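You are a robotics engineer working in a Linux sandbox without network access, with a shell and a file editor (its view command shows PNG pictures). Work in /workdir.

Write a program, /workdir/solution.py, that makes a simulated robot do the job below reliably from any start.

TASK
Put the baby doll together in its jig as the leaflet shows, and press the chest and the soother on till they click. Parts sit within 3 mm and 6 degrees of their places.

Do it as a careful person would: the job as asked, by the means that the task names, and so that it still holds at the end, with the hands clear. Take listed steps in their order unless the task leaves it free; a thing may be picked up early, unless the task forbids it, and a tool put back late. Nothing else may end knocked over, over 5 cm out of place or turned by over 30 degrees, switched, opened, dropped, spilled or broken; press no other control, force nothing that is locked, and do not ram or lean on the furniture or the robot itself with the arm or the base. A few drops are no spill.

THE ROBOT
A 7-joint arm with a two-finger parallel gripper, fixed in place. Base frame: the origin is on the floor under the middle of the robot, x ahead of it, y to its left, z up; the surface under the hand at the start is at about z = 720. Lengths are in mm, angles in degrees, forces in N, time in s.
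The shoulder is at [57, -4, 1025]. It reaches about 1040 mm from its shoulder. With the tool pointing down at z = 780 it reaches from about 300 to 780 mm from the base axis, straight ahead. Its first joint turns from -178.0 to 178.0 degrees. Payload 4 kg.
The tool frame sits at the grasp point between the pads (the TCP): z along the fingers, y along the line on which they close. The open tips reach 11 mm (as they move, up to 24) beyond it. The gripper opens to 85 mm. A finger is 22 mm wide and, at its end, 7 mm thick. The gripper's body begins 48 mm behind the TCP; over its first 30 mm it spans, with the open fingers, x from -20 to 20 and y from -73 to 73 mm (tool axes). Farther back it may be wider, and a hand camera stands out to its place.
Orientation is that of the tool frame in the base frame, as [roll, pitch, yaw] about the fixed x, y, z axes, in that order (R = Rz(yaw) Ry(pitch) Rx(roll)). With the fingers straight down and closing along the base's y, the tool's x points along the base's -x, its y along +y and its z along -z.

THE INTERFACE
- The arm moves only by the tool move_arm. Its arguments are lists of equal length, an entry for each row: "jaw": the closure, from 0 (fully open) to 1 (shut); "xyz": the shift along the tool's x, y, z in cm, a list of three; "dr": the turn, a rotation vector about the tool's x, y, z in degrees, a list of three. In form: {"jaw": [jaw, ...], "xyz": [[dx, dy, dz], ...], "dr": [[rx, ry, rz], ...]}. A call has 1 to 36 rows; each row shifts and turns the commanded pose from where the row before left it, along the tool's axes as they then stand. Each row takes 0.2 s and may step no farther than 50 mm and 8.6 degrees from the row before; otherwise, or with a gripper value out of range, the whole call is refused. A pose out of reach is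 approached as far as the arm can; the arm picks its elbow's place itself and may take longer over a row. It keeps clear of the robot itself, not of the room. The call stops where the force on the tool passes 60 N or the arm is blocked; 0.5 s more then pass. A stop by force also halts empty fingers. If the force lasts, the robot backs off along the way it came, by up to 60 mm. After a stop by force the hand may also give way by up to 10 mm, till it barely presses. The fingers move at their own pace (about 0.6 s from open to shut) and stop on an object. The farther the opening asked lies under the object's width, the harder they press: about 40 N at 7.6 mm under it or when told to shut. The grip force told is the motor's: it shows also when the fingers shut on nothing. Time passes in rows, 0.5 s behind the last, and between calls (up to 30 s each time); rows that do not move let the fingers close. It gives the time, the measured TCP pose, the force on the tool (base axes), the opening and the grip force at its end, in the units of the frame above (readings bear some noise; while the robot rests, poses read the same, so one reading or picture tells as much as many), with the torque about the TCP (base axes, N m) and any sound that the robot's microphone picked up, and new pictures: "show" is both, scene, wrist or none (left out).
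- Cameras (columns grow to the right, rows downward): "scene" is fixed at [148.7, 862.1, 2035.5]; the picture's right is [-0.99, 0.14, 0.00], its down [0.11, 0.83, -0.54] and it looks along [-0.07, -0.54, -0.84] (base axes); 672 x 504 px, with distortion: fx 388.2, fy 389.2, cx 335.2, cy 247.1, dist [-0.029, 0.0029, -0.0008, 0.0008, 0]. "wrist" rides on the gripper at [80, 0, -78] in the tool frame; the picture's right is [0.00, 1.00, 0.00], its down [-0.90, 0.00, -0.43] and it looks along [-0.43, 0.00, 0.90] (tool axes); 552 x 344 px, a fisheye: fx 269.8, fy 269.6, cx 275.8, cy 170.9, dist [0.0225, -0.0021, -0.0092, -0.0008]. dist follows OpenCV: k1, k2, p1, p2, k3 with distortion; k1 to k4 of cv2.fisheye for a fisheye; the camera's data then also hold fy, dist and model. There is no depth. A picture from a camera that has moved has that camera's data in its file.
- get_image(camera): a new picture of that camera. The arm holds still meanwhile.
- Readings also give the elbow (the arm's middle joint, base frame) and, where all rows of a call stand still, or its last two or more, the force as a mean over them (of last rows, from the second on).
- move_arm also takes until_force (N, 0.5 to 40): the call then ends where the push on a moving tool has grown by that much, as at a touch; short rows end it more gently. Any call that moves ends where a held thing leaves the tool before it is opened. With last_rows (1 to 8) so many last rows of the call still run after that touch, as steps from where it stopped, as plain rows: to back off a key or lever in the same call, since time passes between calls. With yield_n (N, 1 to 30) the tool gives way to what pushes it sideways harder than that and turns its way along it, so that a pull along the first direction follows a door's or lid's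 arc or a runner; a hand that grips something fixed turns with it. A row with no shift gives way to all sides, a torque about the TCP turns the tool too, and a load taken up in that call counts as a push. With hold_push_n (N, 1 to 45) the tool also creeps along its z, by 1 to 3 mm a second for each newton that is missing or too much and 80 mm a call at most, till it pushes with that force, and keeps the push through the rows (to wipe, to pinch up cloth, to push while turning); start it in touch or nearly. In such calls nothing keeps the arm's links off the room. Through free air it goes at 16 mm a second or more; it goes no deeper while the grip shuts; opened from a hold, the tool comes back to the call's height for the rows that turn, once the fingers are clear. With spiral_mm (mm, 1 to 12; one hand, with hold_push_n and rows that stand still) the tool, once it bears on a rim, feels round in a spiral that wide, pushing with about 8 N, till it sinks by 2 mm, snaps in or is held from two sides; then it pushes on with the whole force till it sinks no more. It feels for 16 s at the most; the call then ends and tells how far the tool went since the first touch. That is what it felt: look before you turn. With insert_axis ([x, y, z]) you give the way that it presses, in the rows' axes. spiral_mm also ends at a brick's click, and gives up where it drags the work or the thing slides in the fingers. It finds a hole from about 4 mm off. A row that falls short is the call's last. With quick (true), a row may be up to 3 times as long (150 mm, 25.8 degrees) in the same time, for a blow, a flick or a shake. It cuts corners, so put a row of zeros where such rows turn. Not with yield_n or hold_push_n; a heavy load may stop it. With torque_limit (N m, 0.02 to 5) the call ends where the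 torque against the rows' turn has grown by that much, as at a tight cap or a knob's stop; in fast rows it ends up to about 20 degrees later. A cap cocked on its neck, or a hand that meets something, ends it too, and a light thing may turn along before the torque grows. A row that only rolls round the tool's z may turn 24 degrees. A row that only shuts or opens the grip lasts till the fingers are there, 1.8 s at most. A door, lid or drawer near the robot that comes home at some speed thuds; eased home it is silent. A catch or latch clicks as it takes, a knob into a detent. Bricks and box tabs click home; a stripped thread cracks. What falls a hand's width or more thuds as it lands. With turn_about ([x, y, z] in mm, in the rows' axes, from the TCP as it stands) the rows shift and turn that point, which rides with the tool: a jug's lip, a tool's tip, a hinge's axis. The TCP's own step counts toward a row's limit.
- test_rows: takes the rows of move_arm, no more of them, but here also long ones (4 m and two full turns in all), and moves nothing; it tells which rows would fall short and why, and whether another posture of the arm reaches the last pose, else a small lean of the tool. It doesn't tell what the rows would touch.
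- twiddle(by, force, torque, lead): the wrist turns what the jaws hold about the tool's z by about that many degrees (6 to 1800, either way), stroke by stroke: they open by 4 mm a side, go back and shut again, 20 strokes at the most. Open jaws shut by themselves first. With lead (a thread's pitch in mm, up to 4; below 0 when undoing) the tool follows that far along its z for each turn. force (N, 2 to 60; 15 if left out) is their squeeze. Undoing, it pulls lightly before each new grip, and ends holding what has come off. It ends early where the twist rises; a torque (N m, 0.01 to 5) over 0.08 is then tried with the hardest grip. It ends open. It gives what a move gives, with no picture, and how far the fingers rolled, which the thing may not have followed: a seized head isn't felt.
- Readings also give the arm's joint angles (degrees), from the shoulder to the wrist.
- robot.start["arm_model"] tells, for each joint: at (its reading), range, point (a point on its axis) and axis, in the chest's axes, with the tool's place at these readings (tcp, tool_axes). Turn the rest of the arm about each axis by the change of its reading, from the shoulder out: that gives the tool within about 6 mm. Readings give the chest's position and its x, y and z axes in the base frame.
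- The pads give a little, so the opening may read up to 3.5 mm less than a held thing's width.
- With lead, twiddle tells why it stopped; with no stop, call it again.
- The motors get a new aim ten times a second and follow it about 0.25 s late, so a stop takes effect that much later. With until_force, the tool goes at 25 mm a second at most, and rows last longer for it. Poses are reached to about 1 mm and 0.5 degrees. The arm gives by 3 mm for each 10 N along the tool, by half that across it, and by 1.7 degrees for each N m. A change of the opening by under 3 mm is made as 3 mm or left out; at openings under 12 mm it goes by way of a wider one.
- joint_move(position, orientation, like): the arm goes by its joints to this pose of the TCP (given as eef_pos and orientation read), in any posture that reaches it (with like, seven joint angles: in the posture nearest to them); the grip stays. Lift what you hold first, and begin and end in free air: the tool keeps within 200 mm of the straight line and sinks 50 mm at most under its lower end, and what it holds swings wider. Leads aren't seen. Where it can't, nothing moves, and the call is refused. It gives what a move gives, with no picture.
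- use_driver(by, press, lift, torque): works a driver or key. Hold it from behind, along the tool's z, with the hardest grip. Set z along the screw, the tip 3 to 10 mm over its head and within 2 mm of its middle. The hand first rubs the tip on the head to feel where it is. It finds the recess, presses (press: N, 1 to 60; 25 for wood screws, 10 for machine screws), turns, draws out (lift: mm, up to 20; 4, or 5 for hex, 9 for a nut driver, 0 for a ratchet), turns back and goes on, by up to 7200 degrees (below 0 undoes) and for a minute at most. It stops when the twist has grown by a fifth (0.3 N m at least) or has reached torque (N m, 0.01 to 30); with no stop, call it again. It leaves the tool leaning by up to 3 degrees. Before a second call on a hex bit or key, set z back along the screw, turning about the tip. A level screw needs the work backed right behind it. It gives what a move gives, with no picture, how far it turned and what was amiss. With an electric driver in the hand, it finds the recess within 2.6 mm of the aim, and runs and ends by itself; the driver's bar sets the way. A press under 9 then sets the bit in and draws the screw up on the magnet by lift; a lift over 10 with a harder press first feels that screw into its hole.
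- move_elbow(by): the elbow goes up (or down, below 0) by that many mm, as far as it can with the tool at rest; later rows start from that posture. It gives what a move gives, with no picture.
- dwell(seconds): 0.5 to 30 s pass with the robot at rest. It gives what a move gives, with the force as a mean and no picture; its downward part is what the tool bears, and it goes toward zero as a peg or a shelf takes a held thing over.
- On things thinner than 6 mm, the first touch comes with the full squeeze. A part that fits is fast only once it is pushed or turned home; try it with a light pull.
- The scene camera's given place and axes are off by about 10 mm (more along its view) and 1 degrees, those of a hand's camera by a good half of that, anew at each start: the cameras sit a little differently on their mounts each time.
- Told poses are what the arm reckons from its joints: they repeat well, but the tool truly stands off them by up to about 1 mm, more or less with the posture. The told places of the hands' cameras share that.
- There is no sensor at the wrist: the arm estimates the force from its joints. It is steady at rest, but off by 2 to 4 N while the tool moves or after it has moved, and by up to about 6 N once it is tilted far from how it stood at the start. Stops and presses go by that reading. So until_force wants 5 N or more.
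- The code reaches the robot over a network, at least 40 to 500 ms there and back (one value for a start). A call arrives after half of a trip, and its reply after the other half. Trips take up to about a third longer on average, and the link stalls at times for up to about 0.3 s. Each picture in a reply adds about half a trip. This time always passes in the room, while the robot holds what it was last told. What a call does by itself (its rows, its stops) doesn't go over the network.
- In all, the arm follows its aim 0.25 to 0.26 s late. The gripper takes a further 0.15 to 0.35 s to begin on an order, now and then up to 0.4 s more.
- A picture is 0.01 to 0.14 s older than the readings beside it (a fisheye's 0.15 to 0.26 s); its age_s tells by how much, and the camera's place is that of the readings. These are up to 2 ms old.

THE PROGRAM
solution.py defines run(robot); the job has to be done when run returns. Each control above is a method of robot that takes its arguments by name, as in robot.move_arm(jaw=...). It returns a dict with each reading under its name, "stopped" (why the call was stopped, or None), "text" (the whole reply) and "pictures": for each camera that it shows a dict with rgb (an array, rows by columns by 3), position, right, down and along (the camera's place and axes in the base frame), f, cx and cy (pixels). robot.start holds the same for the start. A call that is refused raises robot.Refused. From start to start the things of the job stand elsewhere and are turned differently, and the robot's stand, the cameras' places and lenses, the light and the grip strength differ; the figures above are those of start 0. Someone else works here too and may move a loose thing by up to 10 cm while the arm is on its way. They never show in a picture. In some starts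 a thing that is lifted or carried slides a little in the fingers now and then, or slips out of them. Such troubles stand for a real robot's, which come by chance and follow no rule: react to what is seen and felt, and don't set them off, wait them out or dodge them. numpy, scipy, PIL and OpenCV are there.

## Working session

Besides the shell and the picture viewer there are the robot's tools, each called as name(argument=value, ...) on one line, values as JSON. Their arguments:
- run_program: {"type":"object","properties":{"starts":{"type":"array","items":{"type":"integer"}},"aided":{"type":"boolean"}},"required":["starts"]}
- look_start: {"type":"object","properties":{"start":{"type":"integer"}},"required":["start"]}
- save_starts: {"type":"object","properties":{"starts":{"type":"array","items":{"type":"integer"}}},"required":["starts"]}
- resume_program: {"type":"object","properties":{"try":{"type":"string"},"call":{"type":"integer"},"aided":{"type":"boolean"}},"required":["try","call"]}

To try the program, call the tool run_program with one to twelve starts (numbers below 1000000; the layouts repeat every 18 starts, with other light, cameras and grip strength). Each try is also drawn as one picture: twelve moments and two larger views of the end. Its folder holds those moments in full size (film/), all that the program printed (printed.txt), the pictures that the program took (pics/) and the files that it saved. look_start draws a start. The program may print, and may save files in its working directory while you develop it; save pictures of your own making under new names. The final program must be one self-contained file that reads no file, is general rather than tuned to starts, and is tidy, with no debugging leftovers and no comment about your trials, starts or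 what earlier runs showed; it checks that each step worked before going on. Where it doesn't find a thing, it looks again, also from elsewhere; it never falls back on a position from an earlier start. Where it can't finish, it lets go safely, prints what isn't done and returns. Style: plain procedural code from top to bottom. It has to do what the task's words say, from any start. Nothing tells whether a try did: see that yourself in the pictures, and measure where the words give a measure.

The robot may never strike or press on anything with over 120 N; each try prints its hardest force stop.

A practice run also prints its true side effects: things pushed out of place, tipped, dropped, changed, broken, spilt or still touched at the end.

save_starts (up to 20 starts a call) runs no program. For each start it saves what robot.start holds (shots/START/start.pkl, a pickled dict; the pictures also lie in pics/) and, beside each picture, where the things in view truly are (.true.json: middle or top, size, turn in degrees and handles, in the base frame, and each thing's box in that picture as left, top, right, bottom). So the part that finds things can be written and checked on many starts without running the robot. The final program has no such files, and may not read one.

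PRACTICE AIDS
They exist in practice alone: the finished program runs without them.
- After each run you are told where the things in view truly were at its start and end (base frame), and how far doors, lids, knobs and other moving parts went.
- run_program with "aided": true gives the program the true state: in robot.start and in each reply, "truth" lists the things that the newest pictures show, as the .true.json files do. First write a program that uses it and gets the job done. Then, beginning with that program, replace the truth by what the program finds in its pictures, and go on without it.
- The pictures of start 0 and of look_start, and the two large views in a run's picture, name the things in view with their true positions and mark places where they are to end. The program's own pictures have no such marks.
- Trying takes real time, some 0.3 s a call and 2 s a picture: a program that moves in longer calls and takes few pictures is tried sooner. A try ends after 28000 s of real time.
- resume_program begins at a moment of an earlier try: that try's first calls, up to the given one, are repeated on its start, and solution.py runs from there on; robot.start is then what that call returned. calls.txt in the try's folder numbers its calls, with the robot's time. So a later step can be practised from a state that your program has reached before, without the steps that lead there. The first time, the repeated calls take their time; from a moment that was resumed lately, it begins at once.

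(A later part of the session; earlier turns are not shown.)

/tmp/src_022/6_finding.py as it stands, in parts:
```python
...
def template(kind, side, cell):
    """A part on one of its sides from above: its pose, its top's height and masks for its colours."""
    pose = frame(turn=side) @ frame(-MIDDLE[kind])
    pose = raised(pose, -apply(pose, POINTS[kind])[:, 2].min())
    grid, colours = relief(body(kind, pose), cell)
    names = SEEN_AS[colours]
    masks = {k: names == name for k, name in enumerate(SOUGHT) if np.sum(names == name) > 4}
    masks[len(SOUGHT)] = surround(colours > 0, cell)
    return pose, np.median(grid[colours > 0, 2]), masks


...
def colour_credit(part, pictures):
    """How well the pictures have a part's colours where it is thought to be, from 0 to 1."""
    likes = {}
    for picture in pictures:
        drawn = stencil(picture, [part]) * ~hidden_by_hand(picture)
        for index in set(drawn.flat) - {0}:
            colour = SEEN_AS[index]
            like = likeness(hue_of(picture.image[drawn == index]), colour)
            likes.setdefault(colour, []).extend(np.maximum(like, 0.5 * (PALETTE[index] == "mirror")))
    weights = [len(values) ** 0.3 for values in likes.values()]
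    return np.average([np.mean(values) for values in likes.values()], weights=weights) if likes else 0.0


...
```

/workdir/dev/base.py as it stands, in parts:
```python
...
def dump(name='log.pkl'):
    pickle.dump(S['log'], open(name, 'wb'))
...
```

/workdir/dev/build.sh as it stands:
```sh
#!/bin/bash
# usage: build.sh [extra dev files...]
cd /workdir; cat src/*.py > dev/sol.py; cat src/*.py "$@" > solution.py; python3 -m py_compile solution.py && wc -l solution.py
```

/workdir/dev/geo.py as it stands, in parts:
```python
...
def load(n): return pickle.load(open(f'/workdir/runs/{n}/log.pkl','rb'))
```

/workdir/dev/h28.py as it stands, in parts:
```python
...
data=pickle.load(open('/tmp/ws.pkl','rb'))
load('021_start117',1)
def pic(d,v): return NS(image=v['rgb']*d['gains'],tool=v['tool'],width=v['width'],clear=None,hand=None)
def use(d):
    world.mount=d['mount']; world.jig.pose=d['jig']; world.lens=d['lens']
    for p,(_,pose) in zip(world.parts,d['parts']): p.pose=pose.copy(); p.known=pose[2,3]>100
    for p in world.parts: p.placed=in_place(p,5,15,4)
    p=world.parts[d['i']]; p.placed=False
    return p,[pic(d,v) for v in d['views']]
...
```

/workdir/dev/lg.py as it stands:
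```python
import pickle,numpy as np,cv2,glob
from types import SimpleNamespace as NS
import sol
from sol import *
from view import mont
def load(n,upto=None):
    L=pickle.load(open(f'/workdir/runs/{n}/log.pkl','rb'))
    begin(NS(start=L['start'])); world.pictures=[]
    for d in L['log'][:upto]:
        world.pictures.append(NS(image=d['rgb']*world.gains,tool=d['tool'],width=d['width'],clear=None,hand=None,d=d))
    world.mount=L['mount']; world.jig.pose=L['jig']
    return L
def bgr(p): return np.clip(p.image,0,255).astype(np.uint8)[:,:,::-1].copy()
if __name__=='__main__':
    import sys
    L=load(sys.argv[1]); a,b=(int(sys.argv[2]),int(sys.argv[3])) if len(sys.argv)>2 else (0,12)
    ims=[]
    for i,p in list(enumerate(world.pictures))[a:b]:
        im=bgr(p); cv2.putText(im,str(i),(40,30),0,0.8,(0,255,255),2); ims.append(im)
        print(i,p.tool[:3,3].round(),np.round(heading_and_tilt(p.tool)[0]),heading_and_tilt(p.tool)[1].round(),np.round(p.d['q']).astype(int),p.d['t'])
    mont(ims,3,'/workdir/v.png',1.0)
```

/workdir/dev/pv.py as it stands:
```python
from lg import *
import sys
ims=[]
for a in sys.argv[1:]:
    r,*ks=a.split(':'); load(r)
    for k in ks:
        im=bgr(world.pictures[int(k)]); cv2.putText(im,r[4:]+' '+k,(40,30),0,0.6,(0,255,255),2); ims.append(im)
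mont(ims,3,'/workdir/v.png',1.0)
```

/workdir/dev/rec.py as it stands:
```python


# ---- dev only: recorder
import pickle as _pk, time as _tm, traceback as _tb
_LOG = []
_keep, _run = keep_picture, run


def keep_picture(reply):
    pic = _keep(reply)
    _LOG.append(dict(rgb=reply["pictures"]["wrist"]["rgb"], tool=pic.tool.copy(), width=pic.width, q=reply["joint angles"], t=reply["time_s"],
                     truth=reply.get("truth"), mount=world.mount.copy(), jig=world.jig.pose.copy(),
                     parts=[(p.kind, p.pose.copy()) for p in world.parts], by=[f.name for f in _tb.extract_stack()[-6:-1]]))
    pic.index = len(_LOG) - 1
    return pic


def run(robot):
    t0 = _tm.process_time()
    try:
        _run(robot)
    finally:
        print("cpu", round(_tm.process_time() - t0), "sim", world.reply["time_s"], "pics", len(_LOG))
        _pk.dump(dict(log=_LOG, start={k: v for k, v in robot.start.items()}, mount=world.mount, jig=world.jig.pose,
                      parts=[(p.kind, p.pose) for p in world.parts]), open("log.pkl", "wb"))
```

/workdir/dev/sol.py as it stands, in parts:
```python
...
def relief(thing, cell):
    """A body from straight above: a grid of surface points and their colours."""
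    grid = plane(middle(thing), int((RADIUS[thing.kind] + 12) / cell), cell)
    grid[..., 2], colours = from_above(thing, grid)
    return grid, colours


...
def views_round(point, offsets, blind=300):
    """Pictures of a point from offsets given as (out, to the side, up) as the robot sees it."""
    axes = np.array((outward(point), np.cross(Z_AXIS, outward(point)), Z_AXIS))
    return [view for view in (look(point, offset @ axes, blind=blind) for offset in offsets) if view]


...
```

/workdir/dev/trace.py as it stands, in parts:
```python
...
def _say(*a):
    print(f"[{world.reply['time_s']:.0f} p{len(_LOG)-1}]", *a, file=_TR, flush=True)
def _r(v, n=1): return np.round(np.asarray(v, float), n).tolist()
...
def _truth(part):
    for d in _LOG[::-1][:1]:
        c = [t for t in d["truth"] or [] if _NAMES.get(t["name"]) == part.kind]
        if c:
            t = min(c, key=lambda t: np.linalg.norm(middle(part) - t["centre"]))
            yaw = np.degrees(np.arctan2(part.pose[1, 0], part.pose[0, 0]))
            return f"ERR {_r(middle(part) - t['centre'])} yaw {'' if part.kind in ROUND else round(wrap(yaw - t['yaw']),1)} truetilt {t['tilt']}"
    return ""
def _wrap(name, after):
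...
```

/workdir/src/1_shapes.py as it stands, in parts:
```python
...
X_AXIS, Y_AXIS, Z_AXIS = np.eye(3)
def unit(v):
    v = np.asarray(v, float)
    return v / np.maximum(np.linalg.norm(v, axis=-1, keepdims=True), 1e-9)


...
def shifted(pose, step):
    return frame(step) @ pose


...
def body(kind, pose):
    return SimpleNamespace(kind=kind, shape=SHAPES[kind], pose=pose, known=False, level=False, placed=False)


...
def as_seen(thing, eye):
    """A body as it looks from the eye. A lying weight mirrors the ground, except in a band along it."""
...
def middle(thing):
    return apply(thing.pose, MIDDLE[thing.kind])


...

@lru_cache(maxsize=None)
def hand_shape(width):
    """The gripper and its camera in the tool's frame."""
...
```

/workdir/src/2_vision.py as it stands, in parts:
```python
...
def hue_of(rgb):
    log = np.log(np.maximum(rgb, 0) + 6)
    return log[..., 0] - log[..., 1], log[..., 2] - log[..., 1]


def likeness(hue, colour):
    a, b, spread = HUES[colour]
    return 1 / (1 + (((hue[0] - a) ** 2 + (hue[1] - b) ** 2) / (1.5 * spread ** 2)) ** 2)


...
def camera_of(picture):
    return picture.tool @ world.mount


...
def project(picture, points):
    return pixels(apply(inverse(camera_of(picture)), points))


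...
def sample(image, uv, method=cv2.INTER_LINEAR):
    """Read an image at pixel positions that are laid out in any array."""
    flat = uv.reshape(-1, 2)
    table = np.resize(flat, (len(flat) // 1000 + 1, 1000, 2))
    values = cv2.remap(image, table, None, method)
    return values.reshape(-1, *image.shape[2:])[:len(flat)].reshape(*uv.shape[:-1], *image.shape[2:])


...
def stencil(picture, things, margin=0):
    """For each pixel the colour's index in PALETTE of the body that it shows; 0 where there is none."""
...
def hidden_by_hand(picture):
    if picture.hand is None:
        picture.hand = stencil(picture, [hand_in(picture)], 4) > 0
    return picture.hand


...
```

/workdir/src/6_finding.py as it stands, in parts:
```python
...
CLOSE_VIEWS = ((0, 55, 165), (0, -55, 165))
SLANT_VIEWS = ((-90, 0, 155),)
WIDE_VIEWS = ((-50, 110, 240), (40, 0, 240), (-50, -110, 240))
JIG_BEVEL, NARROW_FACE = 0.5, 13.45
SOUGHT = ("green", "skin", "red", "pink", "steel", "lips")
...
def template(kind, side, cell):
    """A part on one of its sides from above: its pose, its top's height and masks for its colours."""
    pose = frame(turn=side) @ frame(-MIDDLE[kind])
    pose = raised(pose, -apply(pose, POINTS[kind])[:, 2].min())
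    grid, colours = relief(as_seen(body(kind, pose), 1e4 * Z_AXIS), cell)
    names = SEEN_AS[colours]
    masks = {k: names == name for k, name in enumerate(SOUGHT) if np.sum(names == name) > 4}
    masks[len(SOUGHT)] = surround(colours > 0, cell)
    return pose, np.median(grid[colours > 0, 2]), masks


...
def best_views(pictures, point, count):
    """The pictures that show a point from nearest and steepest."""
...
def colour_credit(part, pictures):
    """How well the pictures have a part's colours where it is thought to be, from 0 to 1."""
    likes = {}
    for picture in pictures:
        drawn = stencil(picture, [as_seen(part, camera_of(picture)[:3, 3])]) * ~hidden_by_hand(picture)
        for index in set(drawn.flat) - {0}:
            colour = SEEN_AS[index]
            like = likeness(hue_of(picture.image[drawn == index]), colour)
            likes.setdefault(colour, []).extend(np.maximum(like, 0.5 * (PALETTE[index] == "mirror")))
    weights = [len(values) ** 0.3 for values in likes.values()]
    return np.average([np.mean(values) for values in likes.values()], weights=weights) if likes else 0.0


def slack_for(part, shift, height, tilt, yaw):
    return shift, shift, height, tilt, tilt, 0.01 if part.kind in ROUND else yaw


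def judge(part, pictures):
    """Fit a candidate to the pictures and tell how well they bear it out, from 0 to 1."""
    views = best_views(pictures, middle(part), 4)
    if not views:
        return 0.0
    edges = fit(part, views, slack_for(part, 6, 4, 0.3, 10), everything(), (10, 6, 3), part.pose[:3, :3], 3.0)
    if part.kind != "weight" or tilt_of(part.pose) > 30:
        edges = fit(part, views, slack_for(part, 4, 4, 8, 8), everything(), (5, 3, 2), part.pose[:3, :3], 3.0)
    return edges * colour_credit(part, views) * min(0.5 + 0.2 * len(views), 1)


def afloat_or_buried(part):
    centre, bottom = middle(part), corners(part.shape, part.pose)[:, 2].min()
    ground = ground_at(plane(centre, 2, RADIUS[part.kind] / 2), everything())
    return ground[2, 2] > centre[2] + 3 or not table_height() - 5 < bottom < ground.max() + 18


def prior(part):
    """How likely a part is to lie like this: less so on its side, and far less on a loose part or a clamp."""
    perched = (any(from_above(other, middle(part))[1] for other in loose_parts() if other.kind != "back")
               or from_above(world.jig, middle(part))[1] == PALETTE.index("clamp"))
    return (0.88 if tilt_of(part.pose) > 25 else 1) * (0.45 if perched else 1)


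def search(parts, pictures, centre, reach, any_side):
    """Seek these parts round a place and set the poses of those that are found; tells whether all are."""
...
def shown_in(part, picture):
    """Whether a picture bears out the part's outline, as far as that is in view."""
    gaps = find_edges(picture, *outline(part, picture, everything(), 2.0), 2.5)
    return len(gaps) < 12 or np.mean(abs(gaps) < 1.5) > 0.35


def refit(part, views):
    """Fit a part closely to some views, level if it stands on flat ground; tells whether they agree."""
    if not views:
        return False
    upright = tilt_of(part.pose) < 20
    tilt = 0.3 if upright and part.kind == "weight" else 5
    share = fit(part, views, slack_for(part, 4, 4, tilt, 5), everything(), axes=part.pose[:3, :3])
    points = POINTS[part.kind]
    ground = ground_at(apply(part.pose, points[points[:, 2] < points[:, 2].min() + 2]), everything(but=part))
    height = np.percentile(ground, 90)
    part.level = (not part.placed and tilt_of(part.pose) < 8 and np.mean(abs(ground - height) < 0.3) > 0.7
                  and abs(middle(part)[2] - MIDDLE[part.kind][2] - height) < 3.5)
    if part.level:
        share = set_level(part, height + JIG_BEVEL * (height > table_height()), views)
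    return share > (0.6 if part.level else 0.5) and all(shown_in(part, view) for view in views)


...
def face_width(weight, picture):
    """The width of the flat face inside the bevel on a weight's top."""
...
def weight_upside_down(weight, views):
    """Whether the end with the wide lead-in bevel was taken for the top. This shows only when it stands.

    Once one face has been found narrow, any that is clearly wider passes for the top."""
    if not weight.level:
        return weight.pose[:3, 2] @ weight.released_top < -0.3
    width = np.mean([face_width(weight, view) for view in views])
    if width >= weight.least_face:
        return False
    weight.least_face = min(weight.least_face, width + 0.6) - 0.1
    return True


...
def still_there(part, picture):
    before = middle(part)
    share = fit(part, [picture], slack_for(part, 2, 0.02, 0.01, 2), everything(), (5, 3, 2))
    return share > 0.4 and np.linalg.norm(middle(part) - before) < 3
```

```bash
cd /workdir/dev; sed -i 's/^def pic(d,v)/import os\nif os.environ.get("OLD"): sol.as_seen=lambda t,e:t\ndef pic(d,v)/' h28.py; OLD=1 python3 h28.py
```

```text
1 015_start14 38 130 false None None 0 still None
5 015_start4 38 130 MISS ([208.0, -73.0, 8.0], 90) None 0 still None
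12 016_start8 61 130 false None None 0 still None
35 020_start115 56 130 false None None 0 still None
36 020_start115 69 130 WRONG ([168.0, 30.0, 8.0], 90) [-33. -93.   5.] 0 still None
39 020_start116 87 130 norefit ([82.0, -167.0, 13.0], 180) [-1. -0.  0.] 0 still None
42 020_start117 66 240 MISS ([66.0, -265.0, 8.0], 90) None 0 still None
43 020_start21 26 130 WRONG ([67.0, 16.0, 24.0], 90) [ 7. -2.  5.] 93 still None
44 020_start21 56 130 WRONG ([74.0, 20.0, 24.0], 90) [ 6. -2.  0.] 85 still None
47 020_start25 67 130 WRONG ([228.0, 11.0, 8.0], 90) [-41. -33.   4.] 0 still None
61 021_start116 53 130 MISS ([-230.0, -152.0, 8.0], 90) None 0 still None
66 021_start117 88 130 norefit ([-148.0, -159.0, 8.0], 90) [ 1. -0. -2.] 87 still None
67 021_start117 95 130 norefit ([-162.0, -163.0, 13.0], 180) [ 0. -0. -0.] 0 still None
79 022_start117 26 130 WRONG ([-27.0, 58.0, 27.0], 90) [ 6. -2.  4.] 88 still None
80 022_start117 91 130 MISS ([2.0, -45.0, 20.0], 43) None 14 still None
81 022_start117 94 240 WRONG ([2.0, -45.0, 20.0], 43) [ 2.  6. -7.] 0 still None
84 022_start20 63 130 MISS ([-43.0, -128.0, 8.0], 90) None 0 still None
85 022_start20 66 240 MISS ([-43.0, -128.0, 8.0], 90) None 0 still None
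91 022_start21 98 130 WRONG ([-29.0, -60.0, 27.0], 90) [ 6.  1. -3.] 94 still None
104 022_start32 111 240 WRONG ([-30.0, -52.0, 28.0], 90) [  4.  28. -11.] 90 still None
110 022_start35 110 130 norefit ([-38.0, -170.0, 13.0], 180) [1. 0. 0.] 0 still None
112 023_start37 27 240 WRONG ([204.0, -147.0, 8.0], 90) [  93. -189.   15.] 90 still None
113 023_start37 61 130 false None None 0 still None
121 023_start40 25 130 MISS ([312.0, -179.0, 8.0], 90) None 85 still None
124 023_start42 24 130 MISS ([194.0, -98.0, 8.0], 90) None 87 still None
125 023_start42 30 240 MISS ([194.0, -98.0, 8.0], 90) None 89 still None
127 023_start43 32 130 norefit ([312.0, -198.0, 13.0], 180) [ 1. -1. -0.] 0 still None
129 023_start43 47 130 MISS ([272.0, -148.0, 8.0], 90) None 65 still None
133 023_start45 24 130 MISS ([-159.0, -159.0, 8.0], 90) None 57 still None
135 023_start45 49 130 MISS ([-158.0, -160.0, 8.0], 90) None 58 still None
141 023_start50 23 130 false None None 0 still None
lying Counter({'good': 64, 'MISS': 11, 'WRONG': 8, 'absent': 3, 'norefit': 1}) still Counter({None: 61, np.True_: 26})
   e [ 0.13 -0.05 -0.67] [0.73 0.59 1.44] [0.6 1.4 2.7]
   e2 [ 0.34 -0.03 -1.16] [0.83 0.99 0.41] [1.3 1.8 2.2]
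other Counter({'good': 49, 'false': 5, 'norefit': 4, 'MISS': 1, 'WRONG': 1}) still Counter({None: 44, np.True_: 16})
   e [-0.05 -0.19 -0.1 ] [0.53 0.52 0.45] [0.6 1.1 1.9]
   e2 [ 0.17 -0.28  0.1 ] [0.61 0.48 0.33] [0.6 1.4 1.6]
```

```bash
cd /workdir; cp /tmp/src_022/2_vision.py src/2_vision.py; python3 - <<'EOF'
p='src/6_finding.py'; s=open(p).read()
s=s.replace('''        drawn = stencil(picture, [as_seen(part, camera_of(picture)[:3, 3])]) * ~hidden_by_hand(picture)''','''        drawn = stencil(picture, [part]) * ~hidden_by_hand(picture)''')
open(p,'w').write(s)
EOF
dev/build.sh dev/rec.py dev/trace.py; cd dev; cat > h29.py <<'EOF'
from h28 import *
def cands(k):
    d=data[k]; p,views=use(d); c=middle(p); tr=d['truth']; out=[]
    oj,oc=sol.judge,sol.candidates; scores={}
    def cc(*a):
        for s,pose in oc(*a):
            scores[pose.tobytes()]=s; yield s,pose
    def j(g,pictures):
        s=scores.get(g.pose.tobytes(),0.7); r=oj(g,pictures); vs=best_views(pictures,middle(g),4)
        if vs and not afloat_or_buried(g):
            col=colour_credit(g,vs)
            out.append(dict(k=k,score=float(s),judge=r,cc=col,prior=prior(g),pose=g.pose.copy(),nv=len(vs),e=None if not tr else middle(g)-tr['centre'],lying=abs(g.pose[2,2])<0.5,tl=bool(tr and abs(tr['tilt']-90)<30)))
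        return r
    sol.judge,sol.candidates=j,cc
    p.pose=shifted(p.pose,(3,-3,4)); search([p],views,c,d['reach'],True)
    sol.judge,sol.candidates=oj,oc
    return out
if __name__=='__main__':
    with Pool(2) as P: R=P.map(cands,range(len(data)),4)
    pickle.dump(R,open('/tmp/wc.pkl','wb'))
EOF
python3 h29.py; cat > h30.py <<'EOF'
from h28 import *
R=pickle.load(open('/tmp/wc.pkl','rb'))
def parts_of(weight,picture,lift=5,half=4.5):
    axis,centre=weight.pose[:3,2],middle(weight)
    across=unit(np.cross(axis,camera_of(picture)[:3,3]-centre))
    along=np.r_[-19,-17,np.arange(-9,10,3),17,19]
    grid=centre+lift*np.cross(across,axis)+along[:,None,None]*axis+np.linspace(-half,half,10)[:,None]*across
    col=sample(picture.image,project(picture,grid))
    stripes=col[2:-2].mean(0); gaps=np.linalg.norm(col-stripes,axis=-1).mean(1)
    return sorted((gaps[:2].mean(),gaps[-2:].mean())),gaps[2:-2].mean(),np.linalg.norm(stripes-stripes.mean(0),axis=-1).mean(),likeness(hue_of(stripes),'steel').mean(),stripes.mean()
if __name__=='__main__':
    rows=[]
    for cs in R:
        if not cs: continue
        d=data[cs[0]['k']]; p,views=use(d)
        for c in cs:
            if not c['lying']: continue
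            g=body('weight',c['pose']); vs=best_views(views,middle(g),4)
            f=np.array([[*a[0],*a[1:]] for a in (parts_of(g,v) for v in vs)])
            dist=99 if c['e'] is None else np.linalg.norm(c['e'])
            c['f']=f; c['dist']=dist
            rows.append((dist,c['score'],c['judge']/c['cc'],c['cc'],*f.mean(0),c['k']))
    pickle.dump(R,open('/tmp/wc2.pkl','wb'))
    rows=np.array(rows); np.set_printoptions(precision=2,suppress=True,linewidth=200)
    print('score edges cc endmin endmax inner stripe steel bright')
    for name,m in (('true',rows[:,0]<4),('near',(rows[:,0]>=4)&(rows[:,0]<15)),('false',rows[:,0]>=15)):
        print(name,m.sum()); print(np.percentile(rows[m,1:-1],[1,5,25,50,75,95,99],axis=0))
EOF
python3 h30.py
```

```text
2134 solution.py
score edges cc endmin endmax inner stripe steel bright
true 100
[[  0.53   0.39   0.69  21.07  62.33   3.55   7.08   0.79  94.5 ]
 [  0.6    0.46   0.73  48.62  71.83   4.3   10.59   0.83  95.94]
 [  0.7    0.56   0.76  66.4   90.02   5.54  23.08   0.89 116.52]
 [  0.73   0.61   0.79  76.   104.28   6.5   51.22   0.91 136.63]
 [  0.76   0.68   0.83  93.43 118.53   9.4   62.59   0.94 147.19]
 [  0.84   0.81   0.91 111.8  151.63  25.66  81.65   0.96 161.16]
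 [  0.89   0.86   0.94 136.18 181.77  43.81  87.93   0.96 172.75]]
near 42
[[  0.45   0.21   0.64  24.49  46.99   6.88   2.91   0.42  70.89]
 [  0.46   0.23   0.65  26.64  48.38   7.38   5.19   0.62  79.89]
 [  0.48   0.34   0.68  41.47  57.93  14.92   7.49   0.79  96.89]
 [  0.55   0.41   0.77  53.88  73.65  22.4   18.61   0.87 110.86]
 [  0.7    0.48   0.93  67.08 117.33  37.08  30.33   0.98 120.21]
 [  0.7    0.63   0.96  90.31 141.87  47.55  43.08   0.99 165.8 ]
 [  0.75   0.66   0.98  99.11 165.61  69.74  52.75   1.   181.26]]
false 372
[[  0.45   0.15   0.43   2.08   4.33   1.79   0.89   0.04  36.19]
 [  0.47   0.2    0.5    3.87   7.98   2.35   3.13   0.06  54.58]
 [  0.51   0.3    0.56   9.27  29.71   4.37  12.22   0.34  87.93]
 [  0.54   0.37   0.69  19.99  58.78   8.94  26.02   0.52 116.45]
 [  0.58   0.44   0.81  42.72  91.05  18.91  49.48   0.88 150.15]
 [  0.66   0.55   0.97  76.42 159.25  39.05  83.22   1.   194.53]
 [  0.73   0.64   1.    92.62 199.23  60.01  98.88   1.   231.11]]
```

```bash
cd /workdir/dev; cat > h31.py <<'EOF'
import pickle,numpy as np,collections
R=pickle.load(open('/tmp/wc2.pkl','rb'))
np.set_printoptions(precision=2,suppress=True,linewidth=200)
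def credit(c,v):
    if not c['lying'] or v is None: return c['score']**.5*c['judge']*c['prior']
    a,b,gain,ep=v
    f=c['f']; r=(f[:,0]/(f[:,0]+a*f[:,2]+b)*f[:,4]).mean()
    nvf=min(0.5+0.2*c['nv'],1); edges=c['judge']/c['cc']/nvf
    return c['score']**.5*c['prior']*nvf*min(gain*edges**ep*r,1)
def ev(v,show=False):
    C=collections.Counter(); T=[];F=[]
    for cs in R:
        if not cs: continue
        cr=[credit(c,v) for c in cs]; ds=[99 if c['e'] is None else np.linalg.norm(c['e']) for c in cs]
        b=int(np.argmax(cr)); has=min(ds)<6
        tag=('good' if ds[b]<6 else 'near' if ds[b]<16 else 'wrong' if has else 'false') if cr[b]>0.3 else ('miss' if has else 'absent')
        C[tag]+=1
        if cs[0]['tl'] and has: T.append(max(x for x,d in zip(cr,ds) if d<6))
        F.append(max([x for x,d,c in zip(cr,ds,cs) if d>16 and c['lying']]+[0]))
        if show and tag not in('good','absent'): print(cs[0]['k'],tag,'best',round(cr[b],2),cs[b]['lying'],None if cs[b]['e'] is None else cs[b]['e'].round(),'true',round(max([x for x,d in zip(cr,ds) if d<6]+[0]),2))
    print(v,dict(C),'T',np.percentile(T,[0,3,10,50]),'F',np.percentile(F,[50,90,97,100]))
ev(None)
for a,b in ((1,10),(2,10),(3,10),(2,25),(4,0)):
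    for ep in (1,0.5): ev((a,b,1.5 if ep==1 else 1.2,ep))
ev((2,10,1.25,.5),True)
EOF
python3 h31.py
```

```text
None {'good': 124, 'false': 5, 'miss': 5, 'near': 5, 'wrong': 5, 'absent': 3} T [0.23 0.29 0.31 0.38] F [0.2  0.29 0.33 0.43]
(1, 10, 1.5, 1) {'good': 132, 'false': 5, 'near': 6, 'absent': 3, 'wrong': 1} T [0.26 0.35 0.4  0.52] F [0.12 0.21 0.26 0.42]
(1, 10, 1.2, 0.5) {'good': 132, 'false': 5, 'near': 6, 'absent': 3, 'wrong': 1} T [0.29 0.37 0.43 0.52] F [0.15 0.24 0.27 0.43]
(2, 10, 1.5, 1) {'good': 130, 'false': 5, 'near': 5, 'absent': 4, 'miss': 2, 'wrong': 1} T [0.19 0.3  0.34 0.48] F [0.1  0.16 0.21 0.36]
(2, 10, 1.2, 0.5) {'good': 130, 'false': 5, 'near': 5, 'absent': 4, 'miss': 2, 'wrong': 1} T [0.21 0.33 0.38 0.49] F [0.12 0.19 0.22 0.36]
(3, 10, 1.5, 1) {'good': 124, 'false': 5, 'near': 4, 'absent': 5, 'miss': 7, 'wrong': 2} T [0.15 0.27 0.31 0.45] F [0.09 0.14 0.18 0.31]
(3, 10, 1.2, 0.5) {'good': 125, 'false': 5, 'near': 4, 'wrong': 3, 'absent': 5, 'miss': 5} T [0.17 0.29 0.34 0.46] F [0.1  0.16 0.19 0.32]
(2, 25, 1.5, 1) {'good': 120, 'false': 5, 'miss': 10, 'near': 4, 'wrong': 3, 'absent': 5} T [0.17 0.25 0.28 0.42] F [0.08 0.14 0.17 0.31]
(2, 25, 1.2, 0.5) {'good': 124, 'false': 5, 'miss': 6, 'near': 4, 'wrong': 3, 'absent': 5} T [0.19 0.25 0.32 0.42] F [0.09 0.16 0.2  0.32]
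(4, 0, 1.5, 1) {'good': 124, 'false': 5, 'near': 4, 'wrong': 3, 'absent': 5, 'miss': 6} T [0.13 0.26 0.35 0.46] F [0.09 0.15 0.19 0.33]
(4, 0, 1.2, 0.5) {'good': 125, 'false': 5, 'near': 4, 'wrong': 3, 'absent': 5, 'miss': 5} T [0.15 0.28 0.36 0.47] F [0.1  0.17 0.19 0.34]
1 false best 0.52 False None true 0
12 false best 0.51 False None true 0
29 near best 0.46 True [ 2.  2. -6.] true 0
35 false best 0.56 False None true 0
43 near best 0.45 True [-5. -1. -7.] true 0
81 near best 0.36 False [ 2.  6. -7.] true 0.28
82 miss best 0.28 True [ 1. -1.  1.] true 0.28
89 near best 0.51 True [ 2. -1.  6.] true 0
91 near best 0.32 True [ 9. -3.  5.] true 0
98 near best 0.31 True [  1.   5. -14.] true 0
108 wrong best 0.36 False [ -87. -132.  -18.] true 0.22
113 false best 0.51 False None true 0
141 false best 0.5 False None true 0
(2, 10, 1.25, 0.5) {'good': 131, 'false': 5, 'near': 6, 'absent': 3, 'miss': 1, 'wrong': 1} T [0.22 0.34 0.4  0.51] F [0.13 0.19 0.23 0.38]
```

```bash
cd /workdir/dev; python3 - <<'EOF'
import pickle
for run in ('023_start40','023_start50'):
    L=pickle.load(open(f'/workdir/runs/{run}/log.pkl','rb')); last=None
    for i,d in enumerate(L['log']):
        for t in d['truth'] or []:
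            if t['name']=='parts holder' and (t['centre'],t['yaw'])!=last:
                last=(t['centre'],t['yaw']); print(run,i,d['t'],t['centre'],t['yaw'],t['tilt'],t['size'])
EOF
python3 pv.py 023_start40:13:14:21:22:23:24 023_start50:13:16:20
```

```text
023_start40 1 4.0 [743.0, -217.0, 726.0] -69.0 0 [170.0, 50.0, 12.0]
023_start50 1 3.8 [794.0, -56.0, 726.0] -87.0 0 [170.0, 50.0, 12.0]
```

View /workdir/v.png

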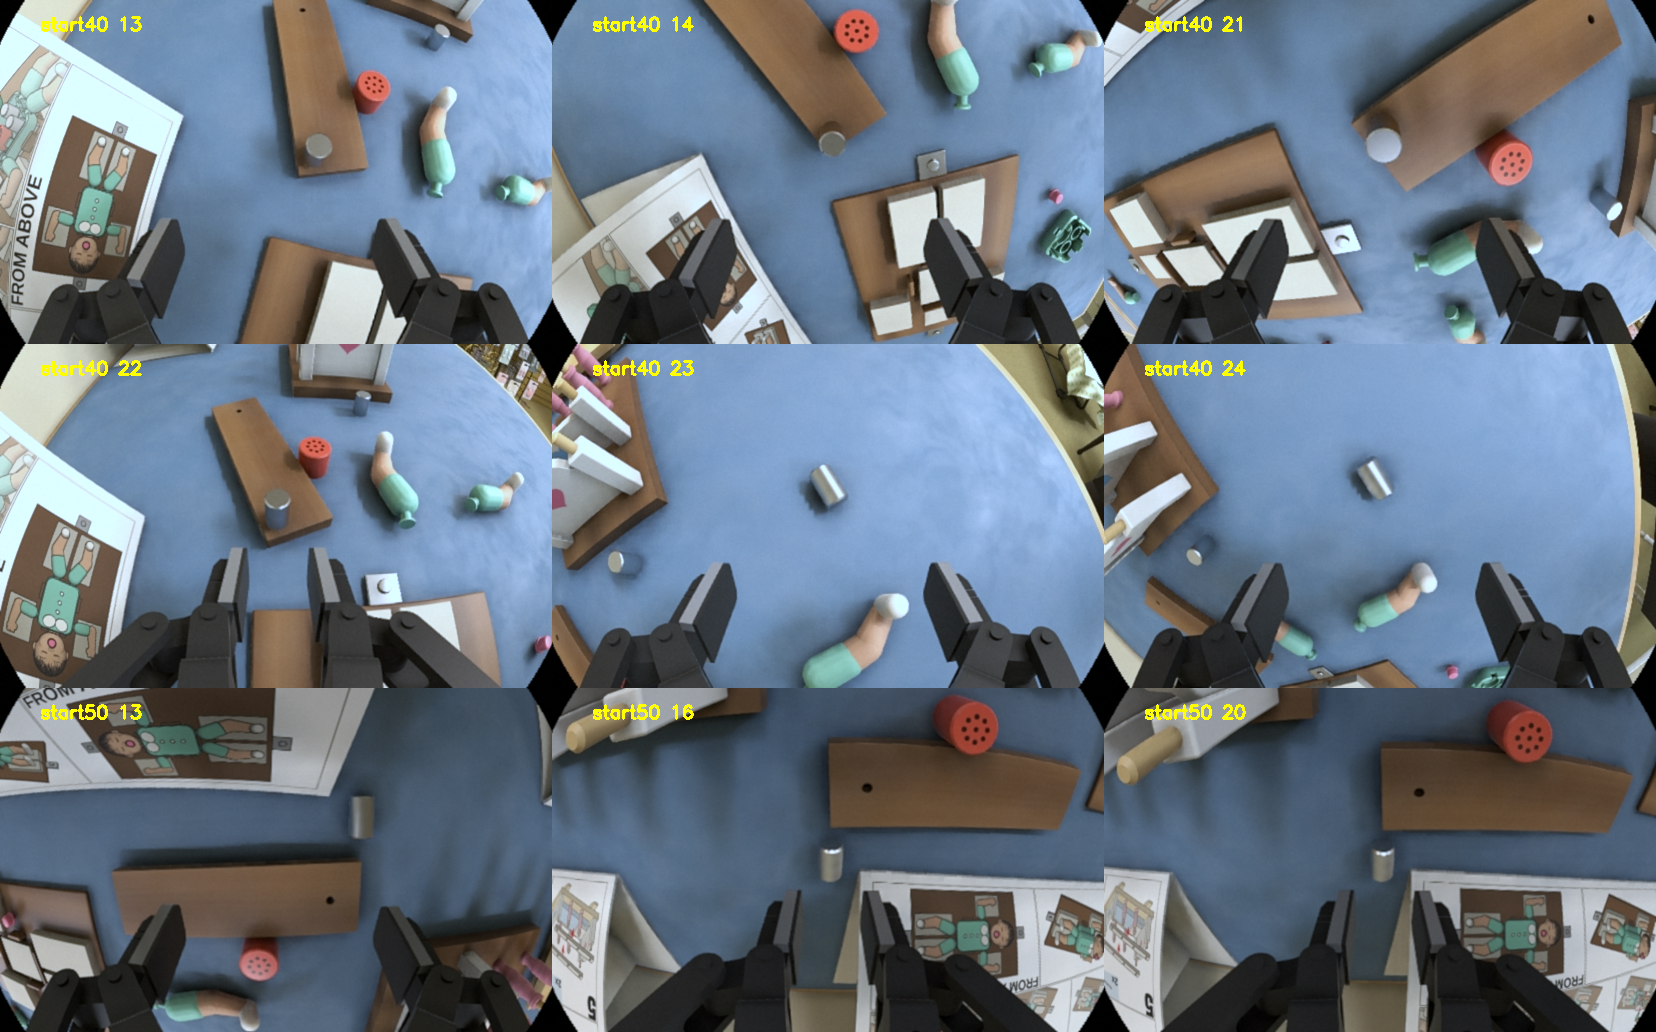

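```bash
cd /workdir; cp /tmp/src_022/1_shapes.py src/1_shapes.py; python3 - <<'EOF'
p='src/6_finding.py'; s=open(p).read()
def rep(a,b):
    global s
    assert s.count(a)==1,a
    s=s.replace(a,b)
rep('''    grid, colours = relief(as_seen(body(kind, pose), 1e4 * Z_AXIS), cell)
    names''','''    grid, colours = relief(body(kind, pose), cell)
    if mirrors_ground(body(kind, pose)):
        colours[grid[..., 2] < 13.6] = 0
    names''')
rep('''@lru_cache(maxsize=None)
def template(''','''def mirrors_ground(part):
    """Whether it is a lying weight: its flanks and ends mirror the ground, and only a band on top stands out."""
    return part.kind == "weight" and abs(part.pose[2, 2]) < 0.5


@lru_cache(maxsize=None)
def template(''')
rep('''def slack_for(''','''def stripe_credit(weight, picture):
    """How well a picture shows grey reflections that run along a lying weight and stop at both its ends."""
    axis, centre = weight.pose[:3, 2], middle(weight)
    across = unit(np.cross(axis, camera_of(picture)[:3, 3] - centre))
    along = np.outer((-19, -17, *range(-9, 10, 3), 17, 19), axis)
    points = centre + 5 * np.cross(across, axis) + along[:, None] + np.outer(np.arange(-4.5, 5), across)
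    colours = sample(picture.image, project(picture, points))
    stripes = colours[2:-2].mean(0)
    gaps = np.linalg.norm(colours - stripes, axis=-1).mean(1)
    ends = min(gaps[:2].mean(), gaps[-2:].mean())
    return likeness(hue_of(stripes), "steel").mean() * ends / (ends + gaps[2:-2].mean() + 10)


def slack_for(''')
rep('''    return edges * colour_credit(part, views) * min(0.5 + 0.2 * len(views), 1)''',
'''    if mirrors_ground(part):
        looks = 1.7 * np.mean([stripe_credit(part, view) for view in views])
    else:
        looks = colour_credit(part, views)
    return edges * looks * min(0.5 + 0.2 * len(views), 1)''')
rep('''    return share > (0.6 if part.level else 0.5) and all(shown_in(part, view) for view in views)''',
'''    least = 0.42 if part.kind == "weight" else 0.6 if part.level else 0.5
    return share > least and all(shown_in(part, view) for view in views)''')
rep('''    return share > 0.4 and np.linalg.norm(middle(part) - before) < 3''','''    return share > (0.3 if mirrors_ground(part) else 0.4) and np.linalg.norm(middle(part) - before) < 3''')
rep('''    width = np.mean([face_width(weight, view) for view in views])
    if width >= weight.least_face:
        return False
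    weight.least_face = min(weight.least_face, width + 0.6) - 0.1
    return True''','''    widths = [face_width(weight, view) for view in views]
    if np.mean(widths) < weight.least_face + 0.25:
        widths += [face_width(weight, view) for view in views_round(middle(weight), NEAR_VIEWS)]
    if np.mean(widths) >= weight.least_face:
        return False
    weight.least_face = min(weight.least_face, np.mean(widths) + 0.6) - 0.1
    return True''')
rep('NARROW_FACE = 0.5, 13.45','NARROW_FACE = 0.5, 13.55')
rep('''SLANT_VIEWS =''','''NEAR_VIEWS = ((0, 25, 125), (0, -25, 125))
SLANT_VIEWS =''')
open(p,'w').write(s)
EOF
dev/build.sh dev/rec.py dev/trace.py; cd dev; python3 h28.py
```

```text
2147 solution.py
1 015_start14 38 130 false None None 0 still None
12 016_start8 61 130 false None None 0 still None
29 020_start113 29 130 WRONG ([63.0, 35.0, 23.0], 90) [ 2.  2. -6.] 85 still None
35 020_start115 56 130 false None None 0 still None
43 020_start21 26 130 WRONG ([67.0, 16.0, 24.0], 90) [-5. -1. -7.] 91 still None
89 022_start21 26 130 WRONG ([41.0, 146.0, 8.0], 90) [ 2. -1.  6.] 90 still None
91 022_start21 98 130 WRONG ([-29.0, -60.0, 27.0], 90) [ 9. -3.  5.] 87 still None
98 022_start29 125 130 WRONG ([5.0, -46.0, 18.0], 59) [  1.   5. -14.] 90 still None
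108 022_start35 76 130 WRONG ([-28.0, -40.0, 27.0], 90) [ -87. -132.  -18.] 0 still None
113 023_start37 61 130 false None None 0 still None
141 023_start50 23 130 false None None 0 still None
lying Counter({'good': 78, 'WRONG': 6, 'absent': 3}) still Counter({None: 60, np.True_: 27})
   e [ 0.03 -0.04 -0.85] [0.64 0.59 0.89] [0.6 1.2 3.2]
   e2 [ 0.31 -0.1  -1.16] [0.82 1.03 0.4 ] [1.3 1.8 2.2]
other Counter({'good': 55, 'false': 5}) still Counter({None: 44, np.True_: 16})
   e [-0.04 -0.18 -0.08] [0.54 0.5  0.44] [0.6 1.1 1.9]
   e2 [ 0.17 -0.28  0.1 ] [0.61 0.48 0.33] [0.6 1.4 1.6]
```

```bash
cd /workdir; cat dev/drop.py; echo; cat dev/drop2.py; free -m
```

```text
# ---- dev only: lets each part fall once on its way
_carry, _dropped = carry, set()
_KINDS = ("soother", "drum", "weight")
def carry(hold, goal):
    rng = np.random.default_rng(int(abs(world.lens["f"] * 1e3)) + len(_dropped))
    if id(hold.part) in _dropped or (_KINDS and hold.part.kind not in _KINDS):
        return _carry(hold, goal)
    _dropped.add(id(hold.part))
    path = carry_path(hold, world.aim, tool_for(hold, goal), joints_now())
    if path is None:
        return False
    send(path[:int(rng.uniform(0.15, 0.95) * len(path)) + 1])
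    jaw = world.jaw
    _say("DROP", hold.part.kind, _r(apply(tool_now() @ hold.pose, MIDDLE[hold.part.kind]), 0))
    set_opening(min(hold.width + 5, 85)); set_opening(85 * (1 - jaw))
    return False



# ---- dev only: lets round parts fall into tight spots
_transfer, _carry, _count, _doll = transfer, carry, {}, [False]
_TIMES = {"soother": 2, "drum": 1, "weight": 1}
_SPOTS = {"soother": [(5, 44), (22, 42), (45, 36), (80, 0), (60, 0), (-46, 52), (-47, 30), (10, 40)],
          "drum": [(-12, 9), (-5, 8), (8, 48), (30, 45), (-20, 4)], "weight": [(-15, 10), (-3, 7), (5, 45), (-24, 12), (0, 0)]}
def transfer(plan, into_doll):
    _doll[0] = into_doll
    return _transfer(plan, into_doll)
def carry(hold, goal):
    n = _count.get(id(hold.part), 0)
    if not _doll[0] or n >= _TIMES.get(hold.part.kind, 0):
        return _carry(hold, goal)
    rng = np.random.default_rng(int(abs(world.lens["f"] * 1e3)) + sum(_count.values()))
    _count[id(hold.part)] = n + 1
    spots = _SPOTS[hold.part.kind]
    x, y = spots[rng.integers(len(spots))]
    spot = apply(world.jig.pose, (x, y * rng.choice((-1, 1)), 0))
    g = shifted(goal, (spot - apply(goal, MIDDLE[hold.part.kind])) * (1, 1, 0))
    path = carry_path(hold, world.aim, tool_for(hold, g), joints_now())
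    if path is None:
        return _carry(hold, goal)
    send(path)
    move(turned(raised(world.aim, 4), 14 * unit((*rng.normal(size=2), 0)), apply(world.aim @ hold.pose, MIDDLE[hold.part.kind])))
    jaw = world.jaw
    _say("DROP", hold.part.kind, (x, y), _r(apply(tool_now() @ hold.pose, MIDDLE[hold.part.kind]), 0))
    set_opening(min(hold.width + 5, 85)); set_opening(85 * (1 - jaw))
    return False
               total        used        free      shared  buff/cache   available
Mem:            3984         386        2909          13         933        3598
Swap:              0           0           0
```

```bash
cd /workdir; sed -e 's/_KINDS = ("soother", "drum", "weight")/_KINDS = ("weight",)/' -e 's/^    jaw = world.jaw/    move(turned(raised(world.aim, 6), 28 * unit((*rng.normal(size=2), 0)), apply(world.aim @ hold.pose, MIDDLE[hold.part.kind])))\n    jaw = world.jaw/' dev/drop.py > dev/drop3.py; cat >> dev/trace.py <<'EOF'
_wrap("weight_upside_down", lambda r, b, t, part, views: _say("  WEND", r, "level" * int(part.level), round(part.least_face, 2), _r([face_width(part, v) for v in views], 2), _truth(part)))
EOF
dev/build.sh dev/rec.py dev/trace.py dev/drop3.py
```

```text
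2167 solution.py
```

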